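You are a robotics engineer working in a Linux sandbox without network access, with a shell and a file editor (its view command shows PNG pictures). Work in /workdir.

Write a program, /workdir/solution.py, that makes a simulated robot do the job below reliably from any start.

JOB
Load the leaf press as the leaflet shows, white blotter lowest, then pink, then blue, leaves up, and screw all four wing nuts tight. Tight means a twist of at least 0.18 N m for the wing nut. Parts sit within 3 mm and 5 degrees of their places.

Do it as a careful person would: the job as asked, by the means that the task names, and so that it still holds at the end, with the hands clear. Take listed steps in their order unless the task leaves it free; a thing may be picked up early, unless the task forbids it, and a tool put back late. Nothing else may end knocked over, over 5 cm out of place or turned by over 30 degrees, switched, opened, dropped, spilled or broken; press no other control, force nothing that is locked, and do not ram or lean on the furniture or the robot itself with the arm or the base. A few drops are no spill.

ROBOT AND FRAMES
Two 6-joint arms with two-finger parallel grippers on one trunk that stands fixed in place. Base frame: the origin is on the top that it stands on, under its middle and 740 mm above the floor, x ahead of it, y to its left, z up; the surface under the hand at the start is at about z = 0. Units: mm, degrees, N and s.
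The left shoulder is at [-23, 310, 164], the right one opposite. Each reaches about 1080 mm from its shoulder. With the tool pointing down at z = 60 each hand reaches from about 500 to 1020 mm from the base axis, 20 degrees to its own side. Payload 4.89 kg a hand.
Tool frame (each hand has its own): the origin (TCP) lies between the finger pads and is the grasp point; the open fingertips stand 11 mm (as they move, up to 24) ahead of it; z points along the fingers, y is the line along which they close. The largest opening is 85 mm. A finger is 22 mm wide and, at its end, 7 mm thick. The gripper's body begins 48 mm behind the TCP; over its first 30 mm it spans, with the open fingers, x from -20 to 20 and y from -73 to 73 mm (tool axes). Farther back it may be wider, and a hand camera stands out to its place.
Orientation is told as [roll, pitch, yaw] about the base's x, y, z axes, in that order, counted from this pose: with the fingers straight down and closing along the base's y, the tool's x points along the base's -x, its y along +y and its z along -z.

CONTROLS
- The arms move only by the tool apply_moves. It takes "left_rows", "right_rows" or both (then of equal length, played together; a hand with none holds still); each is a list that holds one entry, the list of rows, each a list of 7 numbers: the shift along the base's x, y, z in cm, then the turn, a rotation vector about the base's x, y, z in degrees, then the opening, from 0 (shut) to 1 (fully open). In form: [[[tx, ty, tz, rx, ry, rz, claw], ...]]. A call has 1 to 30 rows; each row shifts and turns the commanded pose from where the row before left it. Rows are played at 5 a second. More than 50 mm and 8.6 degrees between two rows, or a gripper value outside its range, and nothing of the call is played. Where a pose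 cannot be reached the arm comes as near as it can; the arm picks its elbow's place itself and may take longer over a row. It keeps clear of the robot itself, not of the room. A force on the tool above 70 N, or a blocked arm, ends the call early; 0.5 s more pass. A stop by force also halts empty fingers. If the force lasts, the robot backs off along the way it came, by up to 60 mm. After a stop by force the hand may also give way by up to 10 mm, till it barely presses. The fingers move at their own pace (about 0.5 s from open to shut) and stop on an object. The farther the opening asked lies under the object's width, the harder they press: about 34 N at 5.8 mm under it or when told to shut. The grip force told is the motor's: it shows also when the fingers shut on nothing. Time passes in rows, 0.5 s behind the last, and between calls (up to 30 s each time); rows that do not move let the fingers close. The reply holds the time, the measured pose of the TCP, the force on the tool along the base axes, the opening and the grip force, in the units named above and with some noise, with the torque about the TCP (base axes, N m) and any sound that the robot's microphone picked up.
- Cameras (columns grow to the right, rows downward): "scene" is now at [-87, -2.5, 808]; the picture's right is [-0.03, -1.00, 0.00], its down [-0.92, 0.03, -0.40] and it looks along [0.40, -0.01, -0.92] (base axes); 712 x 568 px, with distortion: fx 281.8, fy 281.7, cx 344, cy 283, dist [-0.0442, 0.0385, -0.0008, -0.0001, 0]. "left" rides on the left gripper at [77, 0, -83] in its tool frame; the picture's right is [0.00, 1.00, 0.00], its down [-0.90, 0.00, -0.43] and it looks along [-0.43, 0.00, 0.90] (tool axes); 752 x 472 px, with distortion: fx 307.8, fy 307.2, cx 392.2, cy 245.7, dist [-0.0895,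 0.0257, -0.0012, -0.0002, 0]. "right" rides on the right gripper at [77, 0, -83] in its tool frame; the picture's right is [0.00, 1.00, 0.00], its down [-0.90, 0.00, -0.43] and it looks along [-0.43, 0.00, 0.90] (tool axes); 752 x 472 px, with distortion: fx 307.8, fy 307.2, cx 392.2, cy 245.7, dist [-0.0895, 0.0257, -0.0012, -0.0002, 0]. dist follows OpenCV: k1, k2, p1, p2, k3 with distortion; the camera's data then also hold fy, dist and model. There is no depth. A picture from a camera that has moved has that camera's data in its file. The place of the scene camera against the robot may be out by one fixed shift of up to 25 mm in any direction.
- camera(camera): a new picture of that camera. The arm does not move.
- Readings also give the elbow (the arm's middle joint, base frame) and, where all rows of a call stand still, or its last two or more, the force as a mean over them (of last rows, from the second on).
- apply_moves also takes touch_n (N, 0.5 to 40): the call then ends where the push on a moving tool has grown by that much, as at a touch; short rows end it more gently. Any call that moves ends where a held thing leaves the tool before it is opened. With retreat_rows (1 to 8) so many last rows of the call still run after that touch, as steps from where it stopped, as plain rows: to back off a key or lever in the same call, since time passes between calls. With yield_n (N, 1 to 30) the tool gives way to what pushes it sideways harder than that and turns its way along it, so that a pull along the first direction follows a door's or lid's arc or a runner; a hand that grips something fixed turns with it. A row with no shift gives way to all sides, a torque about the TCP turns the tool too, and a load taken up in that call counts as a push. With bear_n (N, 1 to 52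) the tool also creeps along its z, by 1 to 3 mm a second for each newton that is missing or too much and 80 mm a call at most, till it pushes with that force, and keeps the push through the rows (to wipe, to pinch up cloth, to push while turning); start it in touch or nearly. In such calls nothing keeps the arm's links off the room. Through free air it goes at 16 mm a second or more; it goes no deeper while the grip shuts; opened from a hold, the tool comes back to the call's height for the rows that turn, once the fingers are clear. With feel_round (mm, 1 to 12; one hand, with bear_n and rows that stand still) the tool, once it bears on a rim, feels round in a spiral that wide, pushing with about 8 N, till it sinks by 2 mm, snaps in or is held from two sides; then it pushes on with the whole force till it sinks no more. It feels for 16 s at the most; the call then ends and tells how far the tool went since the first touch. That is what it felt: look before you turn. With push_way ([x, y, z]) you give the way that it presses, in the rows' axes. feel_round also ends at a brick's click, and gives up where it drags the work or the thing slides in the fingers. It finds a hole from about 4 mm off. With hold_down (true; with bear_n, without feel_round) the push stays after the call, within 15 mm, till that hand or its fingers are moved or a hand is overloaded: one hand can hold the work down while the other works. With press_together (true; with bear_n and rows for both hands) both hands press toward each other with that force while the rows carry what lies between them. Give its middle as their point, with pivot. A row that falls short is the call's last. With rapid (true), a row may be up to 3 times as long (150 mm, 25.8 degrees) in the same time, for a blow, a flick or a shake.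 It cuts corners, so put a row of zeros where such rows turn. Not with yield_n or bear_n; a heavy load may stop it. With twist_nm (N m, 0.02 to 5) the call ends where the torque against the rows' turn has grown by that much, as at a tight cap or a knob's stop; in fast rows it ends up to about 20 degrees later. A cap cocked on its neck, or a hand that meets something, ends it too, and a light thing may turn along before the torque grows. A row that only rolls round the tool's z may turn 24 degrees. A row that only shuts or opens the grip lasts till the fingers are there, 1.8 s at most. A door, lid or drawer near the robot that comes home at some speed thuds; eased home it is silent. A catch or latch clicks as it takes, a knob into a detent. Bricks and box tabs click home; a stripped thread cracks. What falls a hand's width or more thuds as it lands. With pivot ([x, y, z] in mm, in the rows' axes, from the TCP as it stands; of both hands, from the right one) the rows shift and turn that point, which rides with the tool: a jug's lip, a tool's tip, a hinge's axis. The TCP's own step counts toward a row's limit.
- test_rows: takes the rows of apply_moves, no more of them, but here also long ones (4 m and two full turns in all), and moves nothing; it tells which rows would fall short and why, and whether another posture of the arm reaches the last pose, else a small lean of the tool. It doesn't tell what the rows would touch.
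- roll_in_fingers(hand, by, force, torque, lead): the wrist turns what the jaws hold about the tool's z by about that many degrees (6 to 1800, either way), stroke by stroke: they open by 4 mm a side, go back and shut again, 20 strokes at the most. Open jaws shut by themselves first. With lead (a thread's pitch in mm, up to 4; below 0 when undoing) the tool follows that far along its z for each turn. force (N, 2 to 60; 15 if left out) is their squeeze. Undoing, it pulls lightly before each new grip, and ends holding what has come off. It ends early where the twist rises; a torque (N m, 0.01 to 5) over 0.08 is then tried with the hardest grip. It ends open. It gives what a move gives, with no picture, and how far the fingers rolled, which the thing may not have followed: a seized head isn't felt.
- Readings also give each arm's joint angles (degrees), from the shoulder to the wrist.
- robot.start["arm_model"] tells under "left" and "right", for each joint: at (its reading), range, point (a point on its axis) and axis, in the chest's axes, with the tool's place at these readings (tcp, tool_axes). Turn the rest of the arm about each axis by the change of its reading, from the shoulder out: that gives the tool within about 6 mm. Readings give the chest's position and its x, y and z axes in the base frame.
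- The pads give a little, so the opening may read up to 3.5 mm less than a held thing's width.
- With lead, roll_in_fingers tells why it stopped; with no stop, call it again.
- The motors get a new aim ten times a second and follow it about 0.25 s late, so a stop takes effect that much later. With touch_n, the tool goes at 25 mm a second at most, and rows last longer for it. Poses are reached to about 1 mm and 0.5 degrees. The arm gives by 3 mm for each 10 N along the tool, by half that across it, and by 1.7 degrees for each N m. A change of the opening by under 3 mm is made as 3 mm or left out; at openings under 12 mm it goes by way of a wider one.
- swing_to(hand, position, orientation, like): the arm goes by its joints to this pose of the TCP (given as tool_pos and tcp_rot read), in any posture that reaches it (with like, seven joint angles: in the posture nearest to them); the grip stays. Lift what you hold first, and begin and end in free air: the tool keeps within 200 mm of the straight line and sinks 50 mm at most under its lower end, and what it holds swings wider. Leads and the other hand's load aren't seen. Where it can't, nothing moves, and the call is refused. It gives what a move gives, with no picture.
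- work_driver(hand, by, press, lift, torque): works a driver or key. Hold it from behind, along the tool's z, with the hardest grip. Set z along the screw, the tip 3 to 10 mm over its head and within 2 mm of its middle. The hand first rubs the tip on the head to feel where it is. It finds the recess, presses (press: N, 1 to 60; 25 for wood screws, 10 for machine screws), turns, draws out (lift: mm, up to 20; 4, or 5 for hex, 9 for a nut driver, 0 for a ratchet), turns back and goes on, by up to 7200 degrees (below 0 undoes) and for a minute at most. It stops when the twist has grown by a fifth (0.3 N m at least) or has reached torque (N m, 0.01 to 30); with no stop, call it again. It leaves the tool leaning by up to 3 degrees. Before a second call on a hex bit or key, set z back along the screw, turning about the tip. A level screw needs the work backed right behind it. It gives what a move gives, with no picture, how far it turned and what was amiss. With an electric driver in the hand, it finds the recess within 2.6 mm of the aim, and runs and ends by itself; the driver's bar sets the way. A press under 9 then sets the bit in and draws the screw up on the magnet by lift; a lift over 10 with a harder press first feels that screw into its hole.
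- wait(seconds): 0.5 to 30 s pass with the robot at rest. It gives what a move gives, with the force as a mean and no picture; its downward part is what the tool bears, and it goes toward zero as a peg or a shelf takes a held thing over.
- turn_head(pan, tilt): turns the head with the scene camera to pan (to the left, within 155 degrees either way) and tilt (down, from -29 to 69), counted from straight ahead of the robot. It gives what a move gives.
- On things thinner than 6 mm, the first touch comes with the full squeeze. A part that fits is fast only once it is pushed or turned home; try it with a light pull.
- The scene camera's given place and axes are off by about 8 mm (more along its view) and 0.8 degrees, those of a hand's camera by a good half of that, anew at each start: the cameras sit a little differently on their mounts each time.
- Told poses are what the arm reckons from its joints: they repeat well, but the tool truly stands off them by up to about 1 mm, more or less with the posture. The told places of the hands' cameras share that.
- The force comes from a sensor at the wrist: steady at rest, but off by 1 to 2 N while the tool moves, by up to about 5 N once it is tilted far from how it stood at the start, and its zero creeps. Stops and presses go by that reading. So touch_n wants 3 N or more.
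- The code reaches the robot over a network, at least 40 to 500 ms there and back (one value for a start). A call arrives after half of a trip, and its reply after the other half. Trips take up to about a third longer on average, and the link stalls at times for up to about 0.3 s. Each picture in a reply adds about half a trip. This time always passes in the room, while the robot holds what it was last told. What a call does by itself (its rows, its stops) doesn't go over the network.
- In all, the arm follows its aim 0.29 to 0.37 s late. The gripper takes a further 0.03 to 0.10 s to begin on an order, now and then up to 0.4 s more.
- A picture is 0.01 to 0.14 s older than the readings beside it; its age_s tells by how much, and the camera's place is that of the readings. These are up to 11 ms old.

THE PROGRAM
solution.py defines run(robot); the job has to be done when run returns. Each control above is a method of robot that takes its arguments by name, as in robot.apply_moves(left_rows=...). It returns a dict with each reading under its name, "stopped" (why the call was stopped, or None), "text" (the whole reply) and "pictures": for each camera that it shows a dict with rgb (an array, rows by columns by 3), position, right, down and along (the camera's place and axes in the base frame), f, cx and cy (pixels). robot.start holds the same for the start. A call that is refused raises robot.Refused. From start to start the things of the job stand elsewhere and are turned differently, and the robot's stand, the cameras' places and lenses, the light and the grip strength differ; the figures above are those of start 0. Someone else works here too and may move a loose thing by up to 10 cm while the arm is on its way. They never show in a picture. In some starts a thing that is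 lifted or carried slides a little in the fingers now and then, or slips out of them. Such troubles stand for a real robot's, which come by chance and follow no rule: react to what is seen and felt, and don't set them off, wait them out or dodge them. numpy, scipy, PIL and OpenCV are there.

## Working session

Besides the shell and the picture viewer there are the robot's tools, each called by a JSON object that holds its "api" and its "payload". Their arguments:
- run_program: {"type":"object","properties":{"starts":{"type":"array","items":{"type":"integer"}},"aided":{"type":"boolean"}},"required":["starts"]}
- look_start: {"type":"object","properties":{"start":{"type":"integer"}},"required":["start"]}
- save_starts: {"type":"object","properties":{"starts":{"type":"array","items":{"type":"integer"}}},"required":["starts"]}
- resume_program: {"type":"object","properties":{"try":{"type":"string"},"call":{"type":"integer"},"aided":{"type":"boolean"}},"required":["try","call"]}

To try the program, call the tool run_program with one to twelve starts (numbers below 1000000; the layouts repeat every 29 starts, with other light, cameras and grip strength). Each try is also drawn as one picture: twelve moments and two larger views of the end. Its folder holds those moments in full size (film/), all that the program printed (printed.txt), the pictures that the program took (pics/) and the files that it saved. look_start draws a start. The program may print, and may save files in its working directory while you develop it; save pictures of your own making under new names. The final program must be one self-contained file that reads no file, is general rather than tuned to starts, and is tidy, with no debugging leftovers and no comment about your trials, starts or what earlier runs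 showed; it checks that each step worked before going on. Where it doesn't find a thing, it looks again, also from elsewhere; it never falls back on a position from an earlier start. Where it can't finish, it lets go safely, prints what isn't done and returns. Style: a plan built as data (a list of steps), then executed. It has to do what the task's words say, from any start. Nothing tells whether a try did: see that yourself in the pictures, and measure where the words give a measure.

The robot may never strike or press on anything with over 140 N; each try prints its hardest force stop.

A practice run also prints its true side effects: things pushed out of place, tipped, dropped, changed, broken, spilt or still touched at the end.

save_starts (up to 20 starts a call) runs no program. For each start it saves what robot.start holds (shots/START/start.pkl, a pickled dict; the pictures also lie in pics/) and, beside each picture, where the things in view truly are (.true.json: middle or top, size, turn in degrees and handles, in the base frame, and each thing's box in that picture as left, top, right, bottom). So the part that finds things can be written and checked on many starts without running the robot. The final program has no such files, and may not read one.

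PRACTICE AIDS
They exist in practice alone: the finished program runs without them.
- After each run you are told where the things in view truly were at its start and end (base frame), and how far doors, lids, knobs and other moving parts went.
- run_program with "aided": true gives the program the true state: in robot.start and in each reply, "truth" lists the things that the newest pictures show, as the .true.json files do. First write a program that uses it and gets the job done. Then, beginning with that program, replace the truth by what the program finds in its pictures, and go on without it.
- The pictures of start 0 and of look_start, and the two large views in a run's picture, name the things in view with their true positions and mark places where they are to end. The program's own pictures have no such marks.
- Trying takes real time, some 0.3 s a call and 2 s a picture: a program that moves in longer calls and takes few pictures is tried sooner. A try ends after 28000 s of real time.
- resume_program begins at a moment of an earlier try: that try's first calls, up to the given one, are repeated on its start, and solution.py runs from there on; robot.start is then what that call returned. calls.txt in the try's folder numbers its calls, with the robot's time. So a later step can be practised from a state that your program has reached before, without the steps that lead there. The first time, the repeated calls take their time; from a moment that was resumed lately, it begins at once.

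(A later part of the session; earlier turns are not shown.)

```bash
cd /workdir && wc -l src/* && ls dev
```

```text
   107 src/00_head.py
   198 src/10_arm.py
   226 src/20_motion.py
   220 src/30_parts.py
   386 src/40_vision.py
   145 src/50_bench.py
   234 src/55_planner.py
   281 src/60_looking.py
   447 src/70_skills.py
    54 src/80_plan.py
  2298 total
build.sh
cal.py
cal_left.pkl
cal_right.pkl
d8.pkl
drop.py
e1.py
e2.py
e3.py
e4.py
e5.py
e6.py
fitcol.py
guard.py
guard2.py
kin0.py
layouts.pkl
ld.sh
lg.sh
lib.py
mini.py
mk_truth.py
off.py
ov.py
ov2.py
plan_test.py
py
r1.py
r2.py
res.sh
shorts.txt
sub.py
trace.py
tri.py
truth.pkl
viz.py
x1.py
x2.py
x3.py
```

```bash
cd /workdir && cat src/00_head.py src/10_arm.py src/20_motion.py
```

```text
"""Load the leaf press as the leaflet shows and screw its four wing nuts tight.

The job is the list PLAN at the end of this file.  Above it stand, in this order: geometry, the
arms' kinematics and clearance, motion, vision, and the skills that the plan's steps use.
Lengths are in mm and angles in degrees; a pose is a 4 x 4 matrix in the robot's base frame.
"""
import copy
import itertools
from collections import Counter
from contextlib import contextmanager, suppress
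from dataclasses import dataclass, field, replace

import cv2
import numpy as np
from scipy import ndimage
from scipy.optimize import least_squares
from scipy.spatial.transform import Rotation


class Trouble(Exception):
    """Something did not work; the step may be tried again."""


# ---------------------------------------------------------------------------------- geometry

X, Y, Z = np.eye(3)
FINGERS_DOWN = np.diag([-1.0, 1.0, -1.0, 1.0])


def shift(x=0.0, y=0.0, z=0.0):
    pose = np.eye(4)
    pose[:3, 3] = x, y, z
    return pose


def turn(vector):
    """The pose that turns by a rotation vector."""
    pose = np.eye(4)
    pose[:3, :3] = Rotation.from_rotvec(vector, degrees=True).as_matrix()
    return pose


def nudge(step):
    """The pose of a shift (three numbers) and a rotation vector (three more)."""
    return shift(*step[:3]) @ turn(step[3:6])


def flat(x, y, z, yaw):
    return shift(x, y, z) @ turn(Z * yaw)


def pointing(yaw, lean=0.0):
    """Tool axes that lean about the closing line; a lean over 0 has the camera on the upper side."""
    return turn(Z * yaw) @ turn(Y * lean) @ FINGERS_DOWN


def inverse(pose):
    return np.linalg.inv(pose)


def apply(pose, points):
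    return np.asarray(points, float) @ pose[:3, :3].T + pose[:3, 3]


def between(start, end):
    """The shift and the rotation vector, in base axes, that lead from one pose to another."""
    spin = Rotation.from_matrix(end[:3, :3] @ start[:3, :3].T).as_rotvec(degrees=True)
    return end[:3, 3] - start[:3, 3], spin


def gap(start, end):
    """Distance and angle between two poses."""
    return tuple(np.linalg.norm(part) for part in between(start, end))


def yaw_of(pose):
    return np.degrees(np.arctan2(pose[1, 0], pose[0, 0]))


def tilt_of(pose):
    return np.degrees(np.arccos(np.clip(pose[2, 2], -1, 1)))


def wrap(angle, period=360.0):
    return (angle + period / 2) % period - period / 2


def unit(vectors):
    return vectors / np.maximum(np.linalg.norm(vectors, axis=-1, keepdims=True), 1e-9)


def segment_distance(points, starts, ends):
    """Distances from points (..., n, 3) to segments (..., m, 3), as (..., n, m)."""
    along = (ends - starts)[..., None, :, :]
    offset = points[..., :, None, :] - starts[..., None, :, :]
    share = (offset * along).sum(-1) / np.maximum((along * along).sum(-1), 1e-9)
    return np.linalg.norm(offset - np.clip(share, 0, 1)[..., None] * along, axis=-1)


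def box_distance(points, boxes):
    """Signed distance from points (..., 3) to the nearest of the boxes (middle pose, size)."""
    nearest = np.full(points.shape[:-1], 1e3)
    for middle, size in boxes:
        out = np.abs((points - middle[:3, 3]) @ middle[:3, :3]) - np.asarray(size) / 2
        nearest = np.minimum(nearest, np.linalg.norm(np.maximum(out, 0), axis=-1) + np.minimum(out.max(-1), 0))
    return nearest


# ------------------------------------------------------------------- kinematics and clearance

FULL_OPENING = 85.0
FINGER_WIDTH, FINGER_THICKNESS = 22.0, 7.5
CAMERA_BODY = (83.0, 0.0, -98.0)
GUARD, SAFE_GUARD = 10.0, 42.0      # the robot keeps a gap between its own links that lies between these
TRAVEL_FLOOR = 78.0     # nothing on the table stands this high
MAST = [((0, 0, 0), (0, 0, 25), 45 + 12), ((60, 8, 94), (-70, 8, 94), 16), ((60, -8, 94), (-70, -8, 94), 16),
        ((0, 0, 30), (0, 0, 90), 32), ((0, 0, 100), (-100, 0, 810), 18)]
LEAFLET_FOOT, LEAFLET_SLOPE, LEAFLET_TOP, BACK_WALL = 535.0, 0.45, 280.0, 715.0


def tip_reach(opening):
    """How far the fingertips stand ahead of the TCP; they swing on links of 57.5 mm."""
    return np.sqrt(57.5 ** 2 - (opening / 2 - 5.5) ** 2) - 33.0


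def fingertips(opening):
    """Tool-frame points on the ends of the fingers."""
    return np.array([(x, sign * (opening / 2 + y), tip_reach(opening)) for sign in (-1, 1)
                     for x in np.linspace(-0.5, 0.5, 4) * FINGER_WIDTH for y in (0, FINGER_THICKNESS)])


def hand_balls(opening):
    """Balls (tool-frame middle, radius) that cover the gripper and its camera."""
    tip, side = tip_reach(opening), opening / 2
    balls = [((0, 0, z), 39) for z in (-200, -170, -140, -112)]
    balls += [((0, y, -68), 21) for y in (-52, -26, 0, 26, 52)]
    balls += [(CAMERA_BODY, 21), ((55, 0, -108), 12), ((-44, 0, -96), 19), ((-44, 0, -116), 19)]
    for sign, x in itertools.product((-1, 1), (-1, 1)):
        balls += [((7.2 * x, sign * (side + 3.8), tip - back), 3.8) for back in (3.8, 10, 17)]
        balls += [((5 * x, sign * (side + 7), tip - back), 7) for back in (19, 30, 41)]
        balls += [((7 * x, sign * (side + 18), tip - 54), 13)]
    return np.array([middle for middle, _ in balls], float), np.array([radius for _, radius in balls], float)


class Arm:
    """One arm: its latest readings, its kinematics and the shape of its links.

    Joint vectors hold the six joints that move: pan, shoulder, elbow and three at the wrist.
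    """
    MOVING = [0, 1, 3, 4, 5, 6]

    def __init__(self, name, start):
        model = start["arm_model"][name]
        point, axis = np.array(model["point"], float), np.array(model["axis"], float)
        self.name = name
        self.side = np.sign(axis[0, 2])
        self.root = point[0] + start["chest position"]
        self.limits = np.array(model["range"], float)[self.MOVING]
        across = self.side * axis[1]
        self.shoulder_out = (point[1] - point[0]) @ across
        self.wrist_out = (point[5] - point[0]) @ across
        self.upper, self.fore = (np.linalg.norm(np.cross(point[j] - point[i], across)) for i, j in ((1, 3), (3, 4)))
        self.knuckle = abs((point[6] - point[5]) @ axis[5])
        self.hand = abs((model["tcp"] - point[5]) @ axis[6])
        self.eye = np.eye(4)        # the camera's true pose in its told one
        self.grey = None            # the table's tint in this camera
        self.calibrated = False
        self.read(start)
        self.asked = self.opening
        self.held = None
        self.parking = None

    def read(self, reply):
        def told(key):
            return np.array(reply[f"{self.name}_{key}"], float)
        self.pose = shift(*told("tool_pos")) @ FINGERS_DOWN
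        self.pose[:3, :3] = Rotation.from_euler("xyz", told("tcp_rot"), degrees=True).as_matrix() @ self.pose[:3, :3]
        self.joints = told("joint angles")[self.MOVING]
        self.force, self.torque = told("wrist_force"), told("wrist_torque")
        self.opening, self.squeeze = float(told("grip_width")), float(told("grip_force"))

    def load(self):
        """Tool-frame points of what the hand holds."""
        return None if self.held is None else self.held.outline()

    def has_lost(self):
        """Whether the fingers have closed farther than what they held would let them."""
        return self.held is not None and self.opening < self.held.width - 2.5

    def chain(self, joints):
        """Tool poses and link capsules (start, end, radius) for joint vectors (n, 6)."""
        pan, lift, elbow, pitch, swing, roll = np.radians(np.atleast_2d(joints)).T[..., None]
        ahead = np.cos(self.side * pan) * X + np.sin(self.side * pan) * Y
        out = self.side * np.cross(Z, ahead)

        def ray(angle):
            return np.sin(angle) * ahead + np.cos(angle) * Z
        root = self.root + 0 * ahead
        bend = root + self.upper * ray(lift)
        wrist = bend + self.fore * ray(lift + elbow)
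        knuckle = ray(lift + elbow - pitch + np.pi / 2)
        neck = wrist + self.wrist_out * out + self.knuckle * knuckle
        z = np.cos(swing) * out + np.sin(swing) * ray(lift + elbow - pitch + np.pi)
        x = -np.cos(roll) * knuckle - np.sin(self.side * roll) * np.cross(z, knuckle)
        poses = np.tile(np.eye(4), (len(z), 1, 1))
        poses[:, :3] = np.stack([x, np.cross(z, x), z, neck + self.hand * z], -1)
        shoulder = root + self.shoulder_out * out
        links = [(root * (1, 1, 0), root * (1, 1, 0) + 30 * Z, 75), (root - 100 * Z, root + 20 * Z, 60),
                 (root + 38 * out, root + 158 * out, 60), (shoulder, shoulder + 400 * ray(lift), 50),
                 (bend + 27 * out, bend + 147 * out, 55), (bend + 7 * out, wrist + 7 * out, 38),
                 (wrist - 13 * out, wrist + 127 * out, 48), (neck - 110 * knuckle, neck + 10 * knuckle, 46),
                 (neck - 20 * z, neck + 130 * z, 40)]
        return poses, links

    def solve(self, pose):
        """The joints that give a tool pose, in the elbow-up posture, or None."""
        x, z = pose[:3, 0], pose[:3, 2]
        neck = pose[:3, 3] - self.hand * z - self.root
        radius = np.hypot(neck[0], neck[1])
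        if radius < self.wrist_out + 10:
            return None
        bearing = np.arctan2(neck[1], neck[0]) - self.side * np.arcsin(self.wrist_out / radius)
        ahead = np.array([np.cos(bearing), np.sin(bearing), 0])
        swing = np.arccos(np.clip(self.side * (z[1] * ahead[0] - z[0] * ahead[1]), -1, 1))
        slope = np.arctan2(-z[2], z @ ahead)
        knuckle = np.sin(slope) * ahead + np.cos(slope) * Z
        wrist = neck - self.knuckle * knuckle
        joints = self.fold(self.side * bearing, wrist @ ahead, wrist[2], slope, swing,
                           self.side * np.arctan2(np.cross(x, knuckle) @ z, -x @ knuckle))
        joints[0] = wrap(joints[0])
        inside = np.all((joints > self.limits[:, 0] + 2) & (joints < self.limits[:, 1] - 2))
        return joints if inside and joints[2] > 10 and 12 < joints[4] < 168 else None

    def fold(self, pan, reach, height, slope, swing, roll):
        """Joints from the wrist's place in the arm's plane and the hand's angles (in radians)."""
        cosine = np.clip((reach ** 2 + height ** 2 - self.upper ** 2 - self.fore ** 2)
                         / (2 * self.upper * self.fore), -1, 1)
        elbow = np.arccos(cosine)
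        lift = np.arctan2(reach, height) - np.arctan2(self.fore * np.sin(elbow), self.upper + self.fore * cosine)
        return np.degrees(np.stack([pan, lift, elbow, lift + elbow + np.pi / 2 - slope, swing, roll], -1))

    def to_course(self, joints):
        """Coordinates in which a straight line is a level arc round the arm's foot."""
        pan, lift, elbow, pitch, swing, roll = np.radians(joints)
        slope = lift + elbow - pitch + np.pi / 2
        reach = self.upper * np.sin(lift) + self.fore * np.sin(lift + elbow)
        return np.array([pan, reach, self.chain(joints)[0][0, 2, 3], slope, swing, roll])

    def from_course(self, course):
        pan, reach, height, slope, swing, roll = np.transpose(course)
        height = height - self.root[2] + self.hand * np.sin(swing) * np.sin(slope) - self.knuckle * np.cos(slope)
        return self.fold(pan, reach, height, slope, swing, roll)

    def balls(self, joints, opening):
        """Balls that cover all that moves: middles (n, m, 3), radii, and the link of each."""
        poses, links = self.chain(joints)
        middles, radii, owners = [], [], []
        for index, count in ((2, 3), (3, 8), (4, 3), (5, 9), (6, 4), (7, 4), (8, 2)):
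            start, end, radius = links[index]
            for share in np.linspace(0, 1 if index < 8 else 0.3, count):
                middles.append(start + share * (end - start))
                radii.append(radius)
                owners.append(index)
        points, sizes = hand_balls(opening)
        hand = np.einsum("nij,mj->nmi", poses[:, :3, :3], points) + poses[:, None, :3, 3]
        return (np.concatenate([np.stack(middles, 1), hand], 1), np.concatenate([radii, sizes]),
                np.array(owners + [9] * len(sizes)), poses, links)

    def capsules(self, joints):
        """The whole arm at one joint vector as an obstacle: starts, ends, radii."""
        poses, links = self.chain(joints)
        parts = [(start[0], end[0], radius) for start, end, radius in links]
        parts += [(*apply(poses[0], ends), radius) for ends, radius in (
            ([(0, -55, -68), (0, 55, -68)], 22), ([(0, -50, -60), (0, -47, 5)], 14),
            ([(0, 50, -60), (0, 47, 5)], 14), ([(-45, 0, -105), CAMERA_BODY], 21))]
        return [np.array(column, float) for column in zip(*parts)]

    def clearance(self, joints, opening, other, boxes=(), load=None, guard=GUARD):
        """Free room, at each joint vector, towards the robot itself and towards the room.

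        other: the other arm's capsules, if it counts.  load: tool-frame points of what the hand holds.
        """
        middles, radii, owners, poses, links = self.balls(joints, opening)
        if load is not None:
            carried = np.einsum("nij,mj->nmi", poses[:, :3, :3], load) + poses[:, None, :3, 3]
            middles = np.concatenate([middles, carried], 1)
            radii = np.concatenate([radii, np.zeros(len(load))])
            owners = np.concatenate([owners, np.full(len(load), 9)])
        coarse = (radii > 3.9) | (radii == 0)
        outer = coarse & (owners >= 6)

        def room_to(chosen, starts, ends, sizes):
            return (segment_distance(middles[:, chosen], starts, ends) - sizes - radii[chosen, None]).min((1, 2))
        starts, ends = (np.stack([link[i] for link in links[:4]], 1) for i in (0, 1))
        own = np.minimum.reduce([
            room_to(outer, starts, ends, np.array([link[2] for link in links[:4]])) - guard,
            room_to(coarse, *other) - guard if other else np.full(len(poses), 1e3),
            room_to(coarse, *(np.array(column, float) for column in zip(*MAST))) - max(5, guard - 20)])
        behind = (LEAFLET_FOOT + LEAFLET_SLOPE * middles[..., 2] - middles[..., 0]) / np.hypot(1, LEAFLET_SLOPE)
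        before = np.minimum(np.maximum(behind, middles[..., 2] - LEAFLET_TOP), BACK_WALL - middles[..., 0])
        own = np.minimum(own, (before - radii).min(1))
        low = owners >= 5
        free = np.minimum(middles[:, low, 2], box_distance(middles[:, low], boxes)) - radii[low]
        return own, free, radii[low]


# ------------------------------------------------------------------------------------ motion

ROW_SHIFT, ROW_TURN, ROW_ROLL, CALL_ROWS = 42.0, 8.0, 22.0, 30
PARK_PANS = (100, 135, 165, 70)


class OutOfReach(Trouble):
    """The arm cannot get to a pose."""


def straight(start, end, step=ROW_SHIFT, angle=ROW_TURN):
    """Poses from one pose (left out) to another."""
    move, spin = between(start, end)
    count = int(max(1, np.ceil(np.linalg.norm(move) / step), np.ceil(np.linalg.norm(spin) / angle)))
    poses = []
    for share in np.arange(1, count + 1) / count:
        pose = turn(spin * share) @ start
        pose[:3, 3] = start[:3, 3] + move * share
        poses.append(pose)
    return poses


def thinned(start, poses, step=ROW_SHIFT, angle=ROW_TURN):
    """The fewest of these closely spaced poses that keep each row within its limits."""
    kept = [start]
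    for pose, following in zip(poses, poses[1:]):
        distance, degrees = gap(kept[-1], following)
        if distance > step or degrees > angle:
            kept.append(pose)
    return kept[1:] + list(poses[-1:])


def rolled(start, angle, step=ROW_ROLL):
    """Poses that roll the tool about its own axis; with the fingers down, an angle over 0 is clockwise."""
    return [start @ turn(Z * part) for part in np.linspace(0, angle, int(np.ceil(abs(angle) / step)) + 1)[1:]]


def rows_of(start, poses, opening):
    claw = float(np.clip(opening / FULL_OPENING, 0, 1))
    steps = [between(a, b) for a, b in zip([start] + poses, poses)]
    return [[*map(float, move / 10), *map(float, spin), claw] for move, spin in steps]


class Rig:
    """The robot: moves its arms along clear ways and takes its pictures."""

    def __init__(self, robot):
        self.robot = robot
        self.arms = [Arm(name, robot.start) for name in ("left", "right")]
        self.reply = robot.start

    def other(self, arm):
        return self.arms[arm is self.arms[0]]

    def note(self, reply):
        self.reply = reply
        for arm in self.arms:
            arm.read(reply)
        return reply["stopped"]

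    def play(self, arm, poses, opening=None, rest=0, **options):
        """Play poses as rows, then rest for some; tells why the robot stopped early, or None."""
        arm.asked = arm.asked if opening is None else opening
        poses = list(poses) or [arm.pose]
        rows = rows_of(arm.pose, poses + poses[-1:] * rest, arm.asked)
        for first in range(0, len(rows), CALL_ROWS):
            stopped = self.note(self.robot.apply_moves(
                **{arm.name + "_rows": [rows[first:first + CALL_ROWS]]}, **options))
            if stopped and 'as was asked' not in stopped: log('stopped:', stopped[:120], arm.opening, arm.squeeze)
            if arm.has_lost():
                raise Trouble(f"the {arm.held.kind.name} slipped out of the {arm.name} hand")
            if stopped:
                return stopped
        return None

    def follow(self, arm, poses, opening=None, rest=1, **options):
        """Play poses that should meet nothing."""
        stopped = self.play(arm, poses, opening, rest, **options)
        if not stopped and poses and 3 < gap(arm.pose, poses[-1])[0] < 12:    # it was still pressing at first
            stopped = self.play(arm, straight(arm.pose, poses[-1]), rest=1)
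        if stopped:
            raise Trouble(f"the {arm.name} hand was {stopped}")
        distance, degrees = gap(arm.pose, poses[-1]) if poses else (0, 0)
        if distance > 3 or degrees > 2:
            why_short(self, arm, poses[-1])
            raise OutOfReach(f"the {arm.name} hand fell short")

    # -- finding ways

    def lifted(self, arm, pose, opening, load=None):
        """The pose straight above from which the hand can travel over everything on the table."""
        points, radii = hand_balls(opening)
        lowest = (apply(pose, points)[:, 2] - radii).min()
        if load is not None:
            lowest = min(lowest, apply(pose, load)[:, 2].min())
        return shift(z=max(0.0, TRAVEL_FLOOR + 4 - lowest)) @ pose

    def routes(self, arm, start, end, opening):
        """Lists of closely spaced poses from one joint vector to another, clear of robot and room."""
        other, load = self.other(arm).capsules(self.other(arm).joints), arm.load()

        def room(joints):
            own, free, _ = arm.clearance(joints, opening, other, load=load)
            return own, free.min(1) - TRAVEL_FLOOR
        own, free = room(np.array([start, end]))
        needed = np.minimum(own - 1, 27), np.minimum(free - 1, 0)
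        first, last = arm.to_course(start), arm.to_course(end)
        scale = np.array([700, 1, 1, 320, 320, 300])

        def attempt(corners):
            line = np.concatenate([np.linspace(a, b, int(np.linalg.norm((b - a) * scale) / 8) + 2)[1:]
                                   for a, b in zip(corners, corners[1:])])
            joints = arm.from_course(line)
            if np.any(joints < arm.limits[:, 0] + 1) or np.any(joints > arm.limits[:, 1] - 1) or joints[:, 2].min() < 8:
                return None
            spaced = np.arange(0, len(joints), 2)
            for have, (at_start, at_end) in zip(room(joints[spaced]), needed):
                if np.any(have < min(at_start, at_end)):
                    return None
            return list(arm.chain(joints)[0])

        def detours():
            yield []
            for more, rise in sorted(itertools.product((0, 60, -60, 130, -130, 220), (0, 60, 140, 260)),
                                     key=lambda pair: abs(pair[0]) + pair[1]):
                reach = min(first[1], last[1]) + more
                yield [np.array([c[0], reach, c[2] + rise, *c[3:]]) for c in (first, last)]
            chance = np.random.default_rng(0)
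            for attempt_number in range(150):
                shares = np.sort(chance.uniform(0, 1, 1 + attempt_number % 2))
                yield [first + share * (last - first) + chance.normal(0, 1, 6) * (0.25, 110, 0, 0.3, 0.3, 0.6)
                       + (0, 30, chance.uniform(0, 280), 0, 0, 0) for share in shares]
        return filter(None, (attempt([first, *vias, last]) for vias in detours()))

    def agrees(self, arm, poses):
        """Ask the robot whether it can take a hand through these poses."""
        rows = rows_of(arm.pose, poses[::-len(poses) // CALL_ROWS][::-1], arm.asked)
        return "fall short" not in self.robot.test_rows(**{arm.name + "_rows": [rows]})["text"]

    def way(self, arm, pose, opening):
        """Poses that take a hand up, over and down again to a pose."""
        opening = max(opening, arm.opening)
        above = [self.lifted(arm, place, opening, arm.load()) for place in (arm.pose, pose)]
        start, end = map(arm.solve, above)
        goal = arm.solve(pose)
        if goal is None or arm.clearance(goal, opening, None)[1].min() < 0:
            end = None
        if start is None or gap(arm.pose, above[0])[0] < 1:
            start, above[0] = arm.joints, arm.pose
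        for over in itertools.islice([] if end is None else self.routes(arm, start, end, opening), 4):
            poses = [arm.pose]
            for leg in (straight(arm.pose, above[0], 10), over, straight(above[1], pose, 10)):
                if any(gap(poses[-1], step)[0] > 0.5 or gap(poses[-1], step)[1] > 0.3 for step in leg):
                    poses += thinned(poses[-1], leg) + leg[-1:]
            if self.agrees(arm, poses):
                return poses[1:-1]
        raise OutOfReach(f"there is no clear way for the {arm.name} hand")

    def travel(self, arm, pose, opening=None, rest=2):
        """Take the hand to a pose by way of the travelling height, with the other arm out of the way."""
        opening = arm.asked if opening is None else opening
        self.make_room(arm, pose, opening)
        self.cross(arm, pose, opening, rest)

    def lift(self, arm):
        """Raise the hand to the travelling height."""
        above = self.lifted(arm, arm.pose, arm.opening, arm.load())
        if gap(arm.pose, above)[0] > 8:
            self.follow(arm, straight(arm.pose, above, 25), rest=0)

    def cross(self, arm, pose, opening, rest):
        if abs(opening - arm.asked) > 2:
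            self.lift(arm)
        self.follow(arm, self.way(arm, pose, opening), opening, rest)

    def settle(self, arm, pose):
        """Mend what is left of a move.  The arm goes in steps of 1 mm and half a degree, so by whole steps."""
        for _ in range(3):
            move, spin = (size * np.rint(left / size) * (np.abs(left) > 0.62 * size)
                          for left, size in zip(between(arm.pose, pose), (1.0, 0.5)))
            if not move.any() and not spin.any():
                break
            goal = turn(spin) @ arm.pose
            goal[:3, 3] = arm.pose[:3, 3] + move
            self.follow(arm, straight(arm.pose, goal, 10, 4))

    def trim(self, arm, pose, point):
        """Lean the hand a little, so that a point of the tool's frame lies right over its place in that pose."""
        now = apply(arm.pose, point)
        lever, miss = now - arm.pose[:3, 3], (apply(pose, point) - now) * (1, 1, 0)
        spin = np.clip(np.rint(2 * np.degrees(np.cross(lever, miss)) / (lever @ lever)) / 2, -1, 1) * (1, 1, 0)
        if spin.any():
            goal = turn(spin) @ arm.pose
            goal[:3, 3] = arm.pose[:3, 3]
            self.follow(arm, [goal])

    # -- keeping the idle arm out of the way

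    @staticmethod
    def parked(arm, pan):
        return arm.from_course([np.radians(-pan), 300.0, 300.0, np.pi / 2, np.pi / 2, 0.0])

    def best_parking(self, arm, joints, opening, guard=GUARD):
        """The other arm's parking angle that leaves room for these joints, and that room."""
        other = self.other(arm)
        pans = sorted(PARK_PANS, key=lambda pan: pan != other.parking)
        if np.linalg.norm(arm.chain(joints)[0][:, :2, 3] - other.root[:2], axis=1).min() > 520:
            pans = pans[:1]
        rooms = [arm.clearance(joints, opening, other.capsules(self.parked(other, pan)), guard=guard)[0].min()
                 for pan in pans]
        return next((pan, room) for pan, room in zip(pans, rooms) if room >= min(max(rooms), 50 - guard) - 3)

    def make_room(self, arm, pose, opening):
        joints = [arm.solve(place) for place in (pose, self.lifted(arm, pose, opening))]
        if any(q is None for q in joints):
            raise OutOfReach(f"out of the {arm.name} hand's reach")
        self.park(self.other(arm), self.best_parking(arm, np.array(joints), opening)[0])
        arm.parking = None

    def park(self, arm, pan=PARK_PANS[0]):
        if arm.parking != pan:
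            joints = self.parked(arm, pan)
            joints[5] = np.clip(arm.joints[5], -60, 60)
            self.cross(arm, arm.chain(joints)[0][0], arm.asked, 0)
            arm.parking = pan
```

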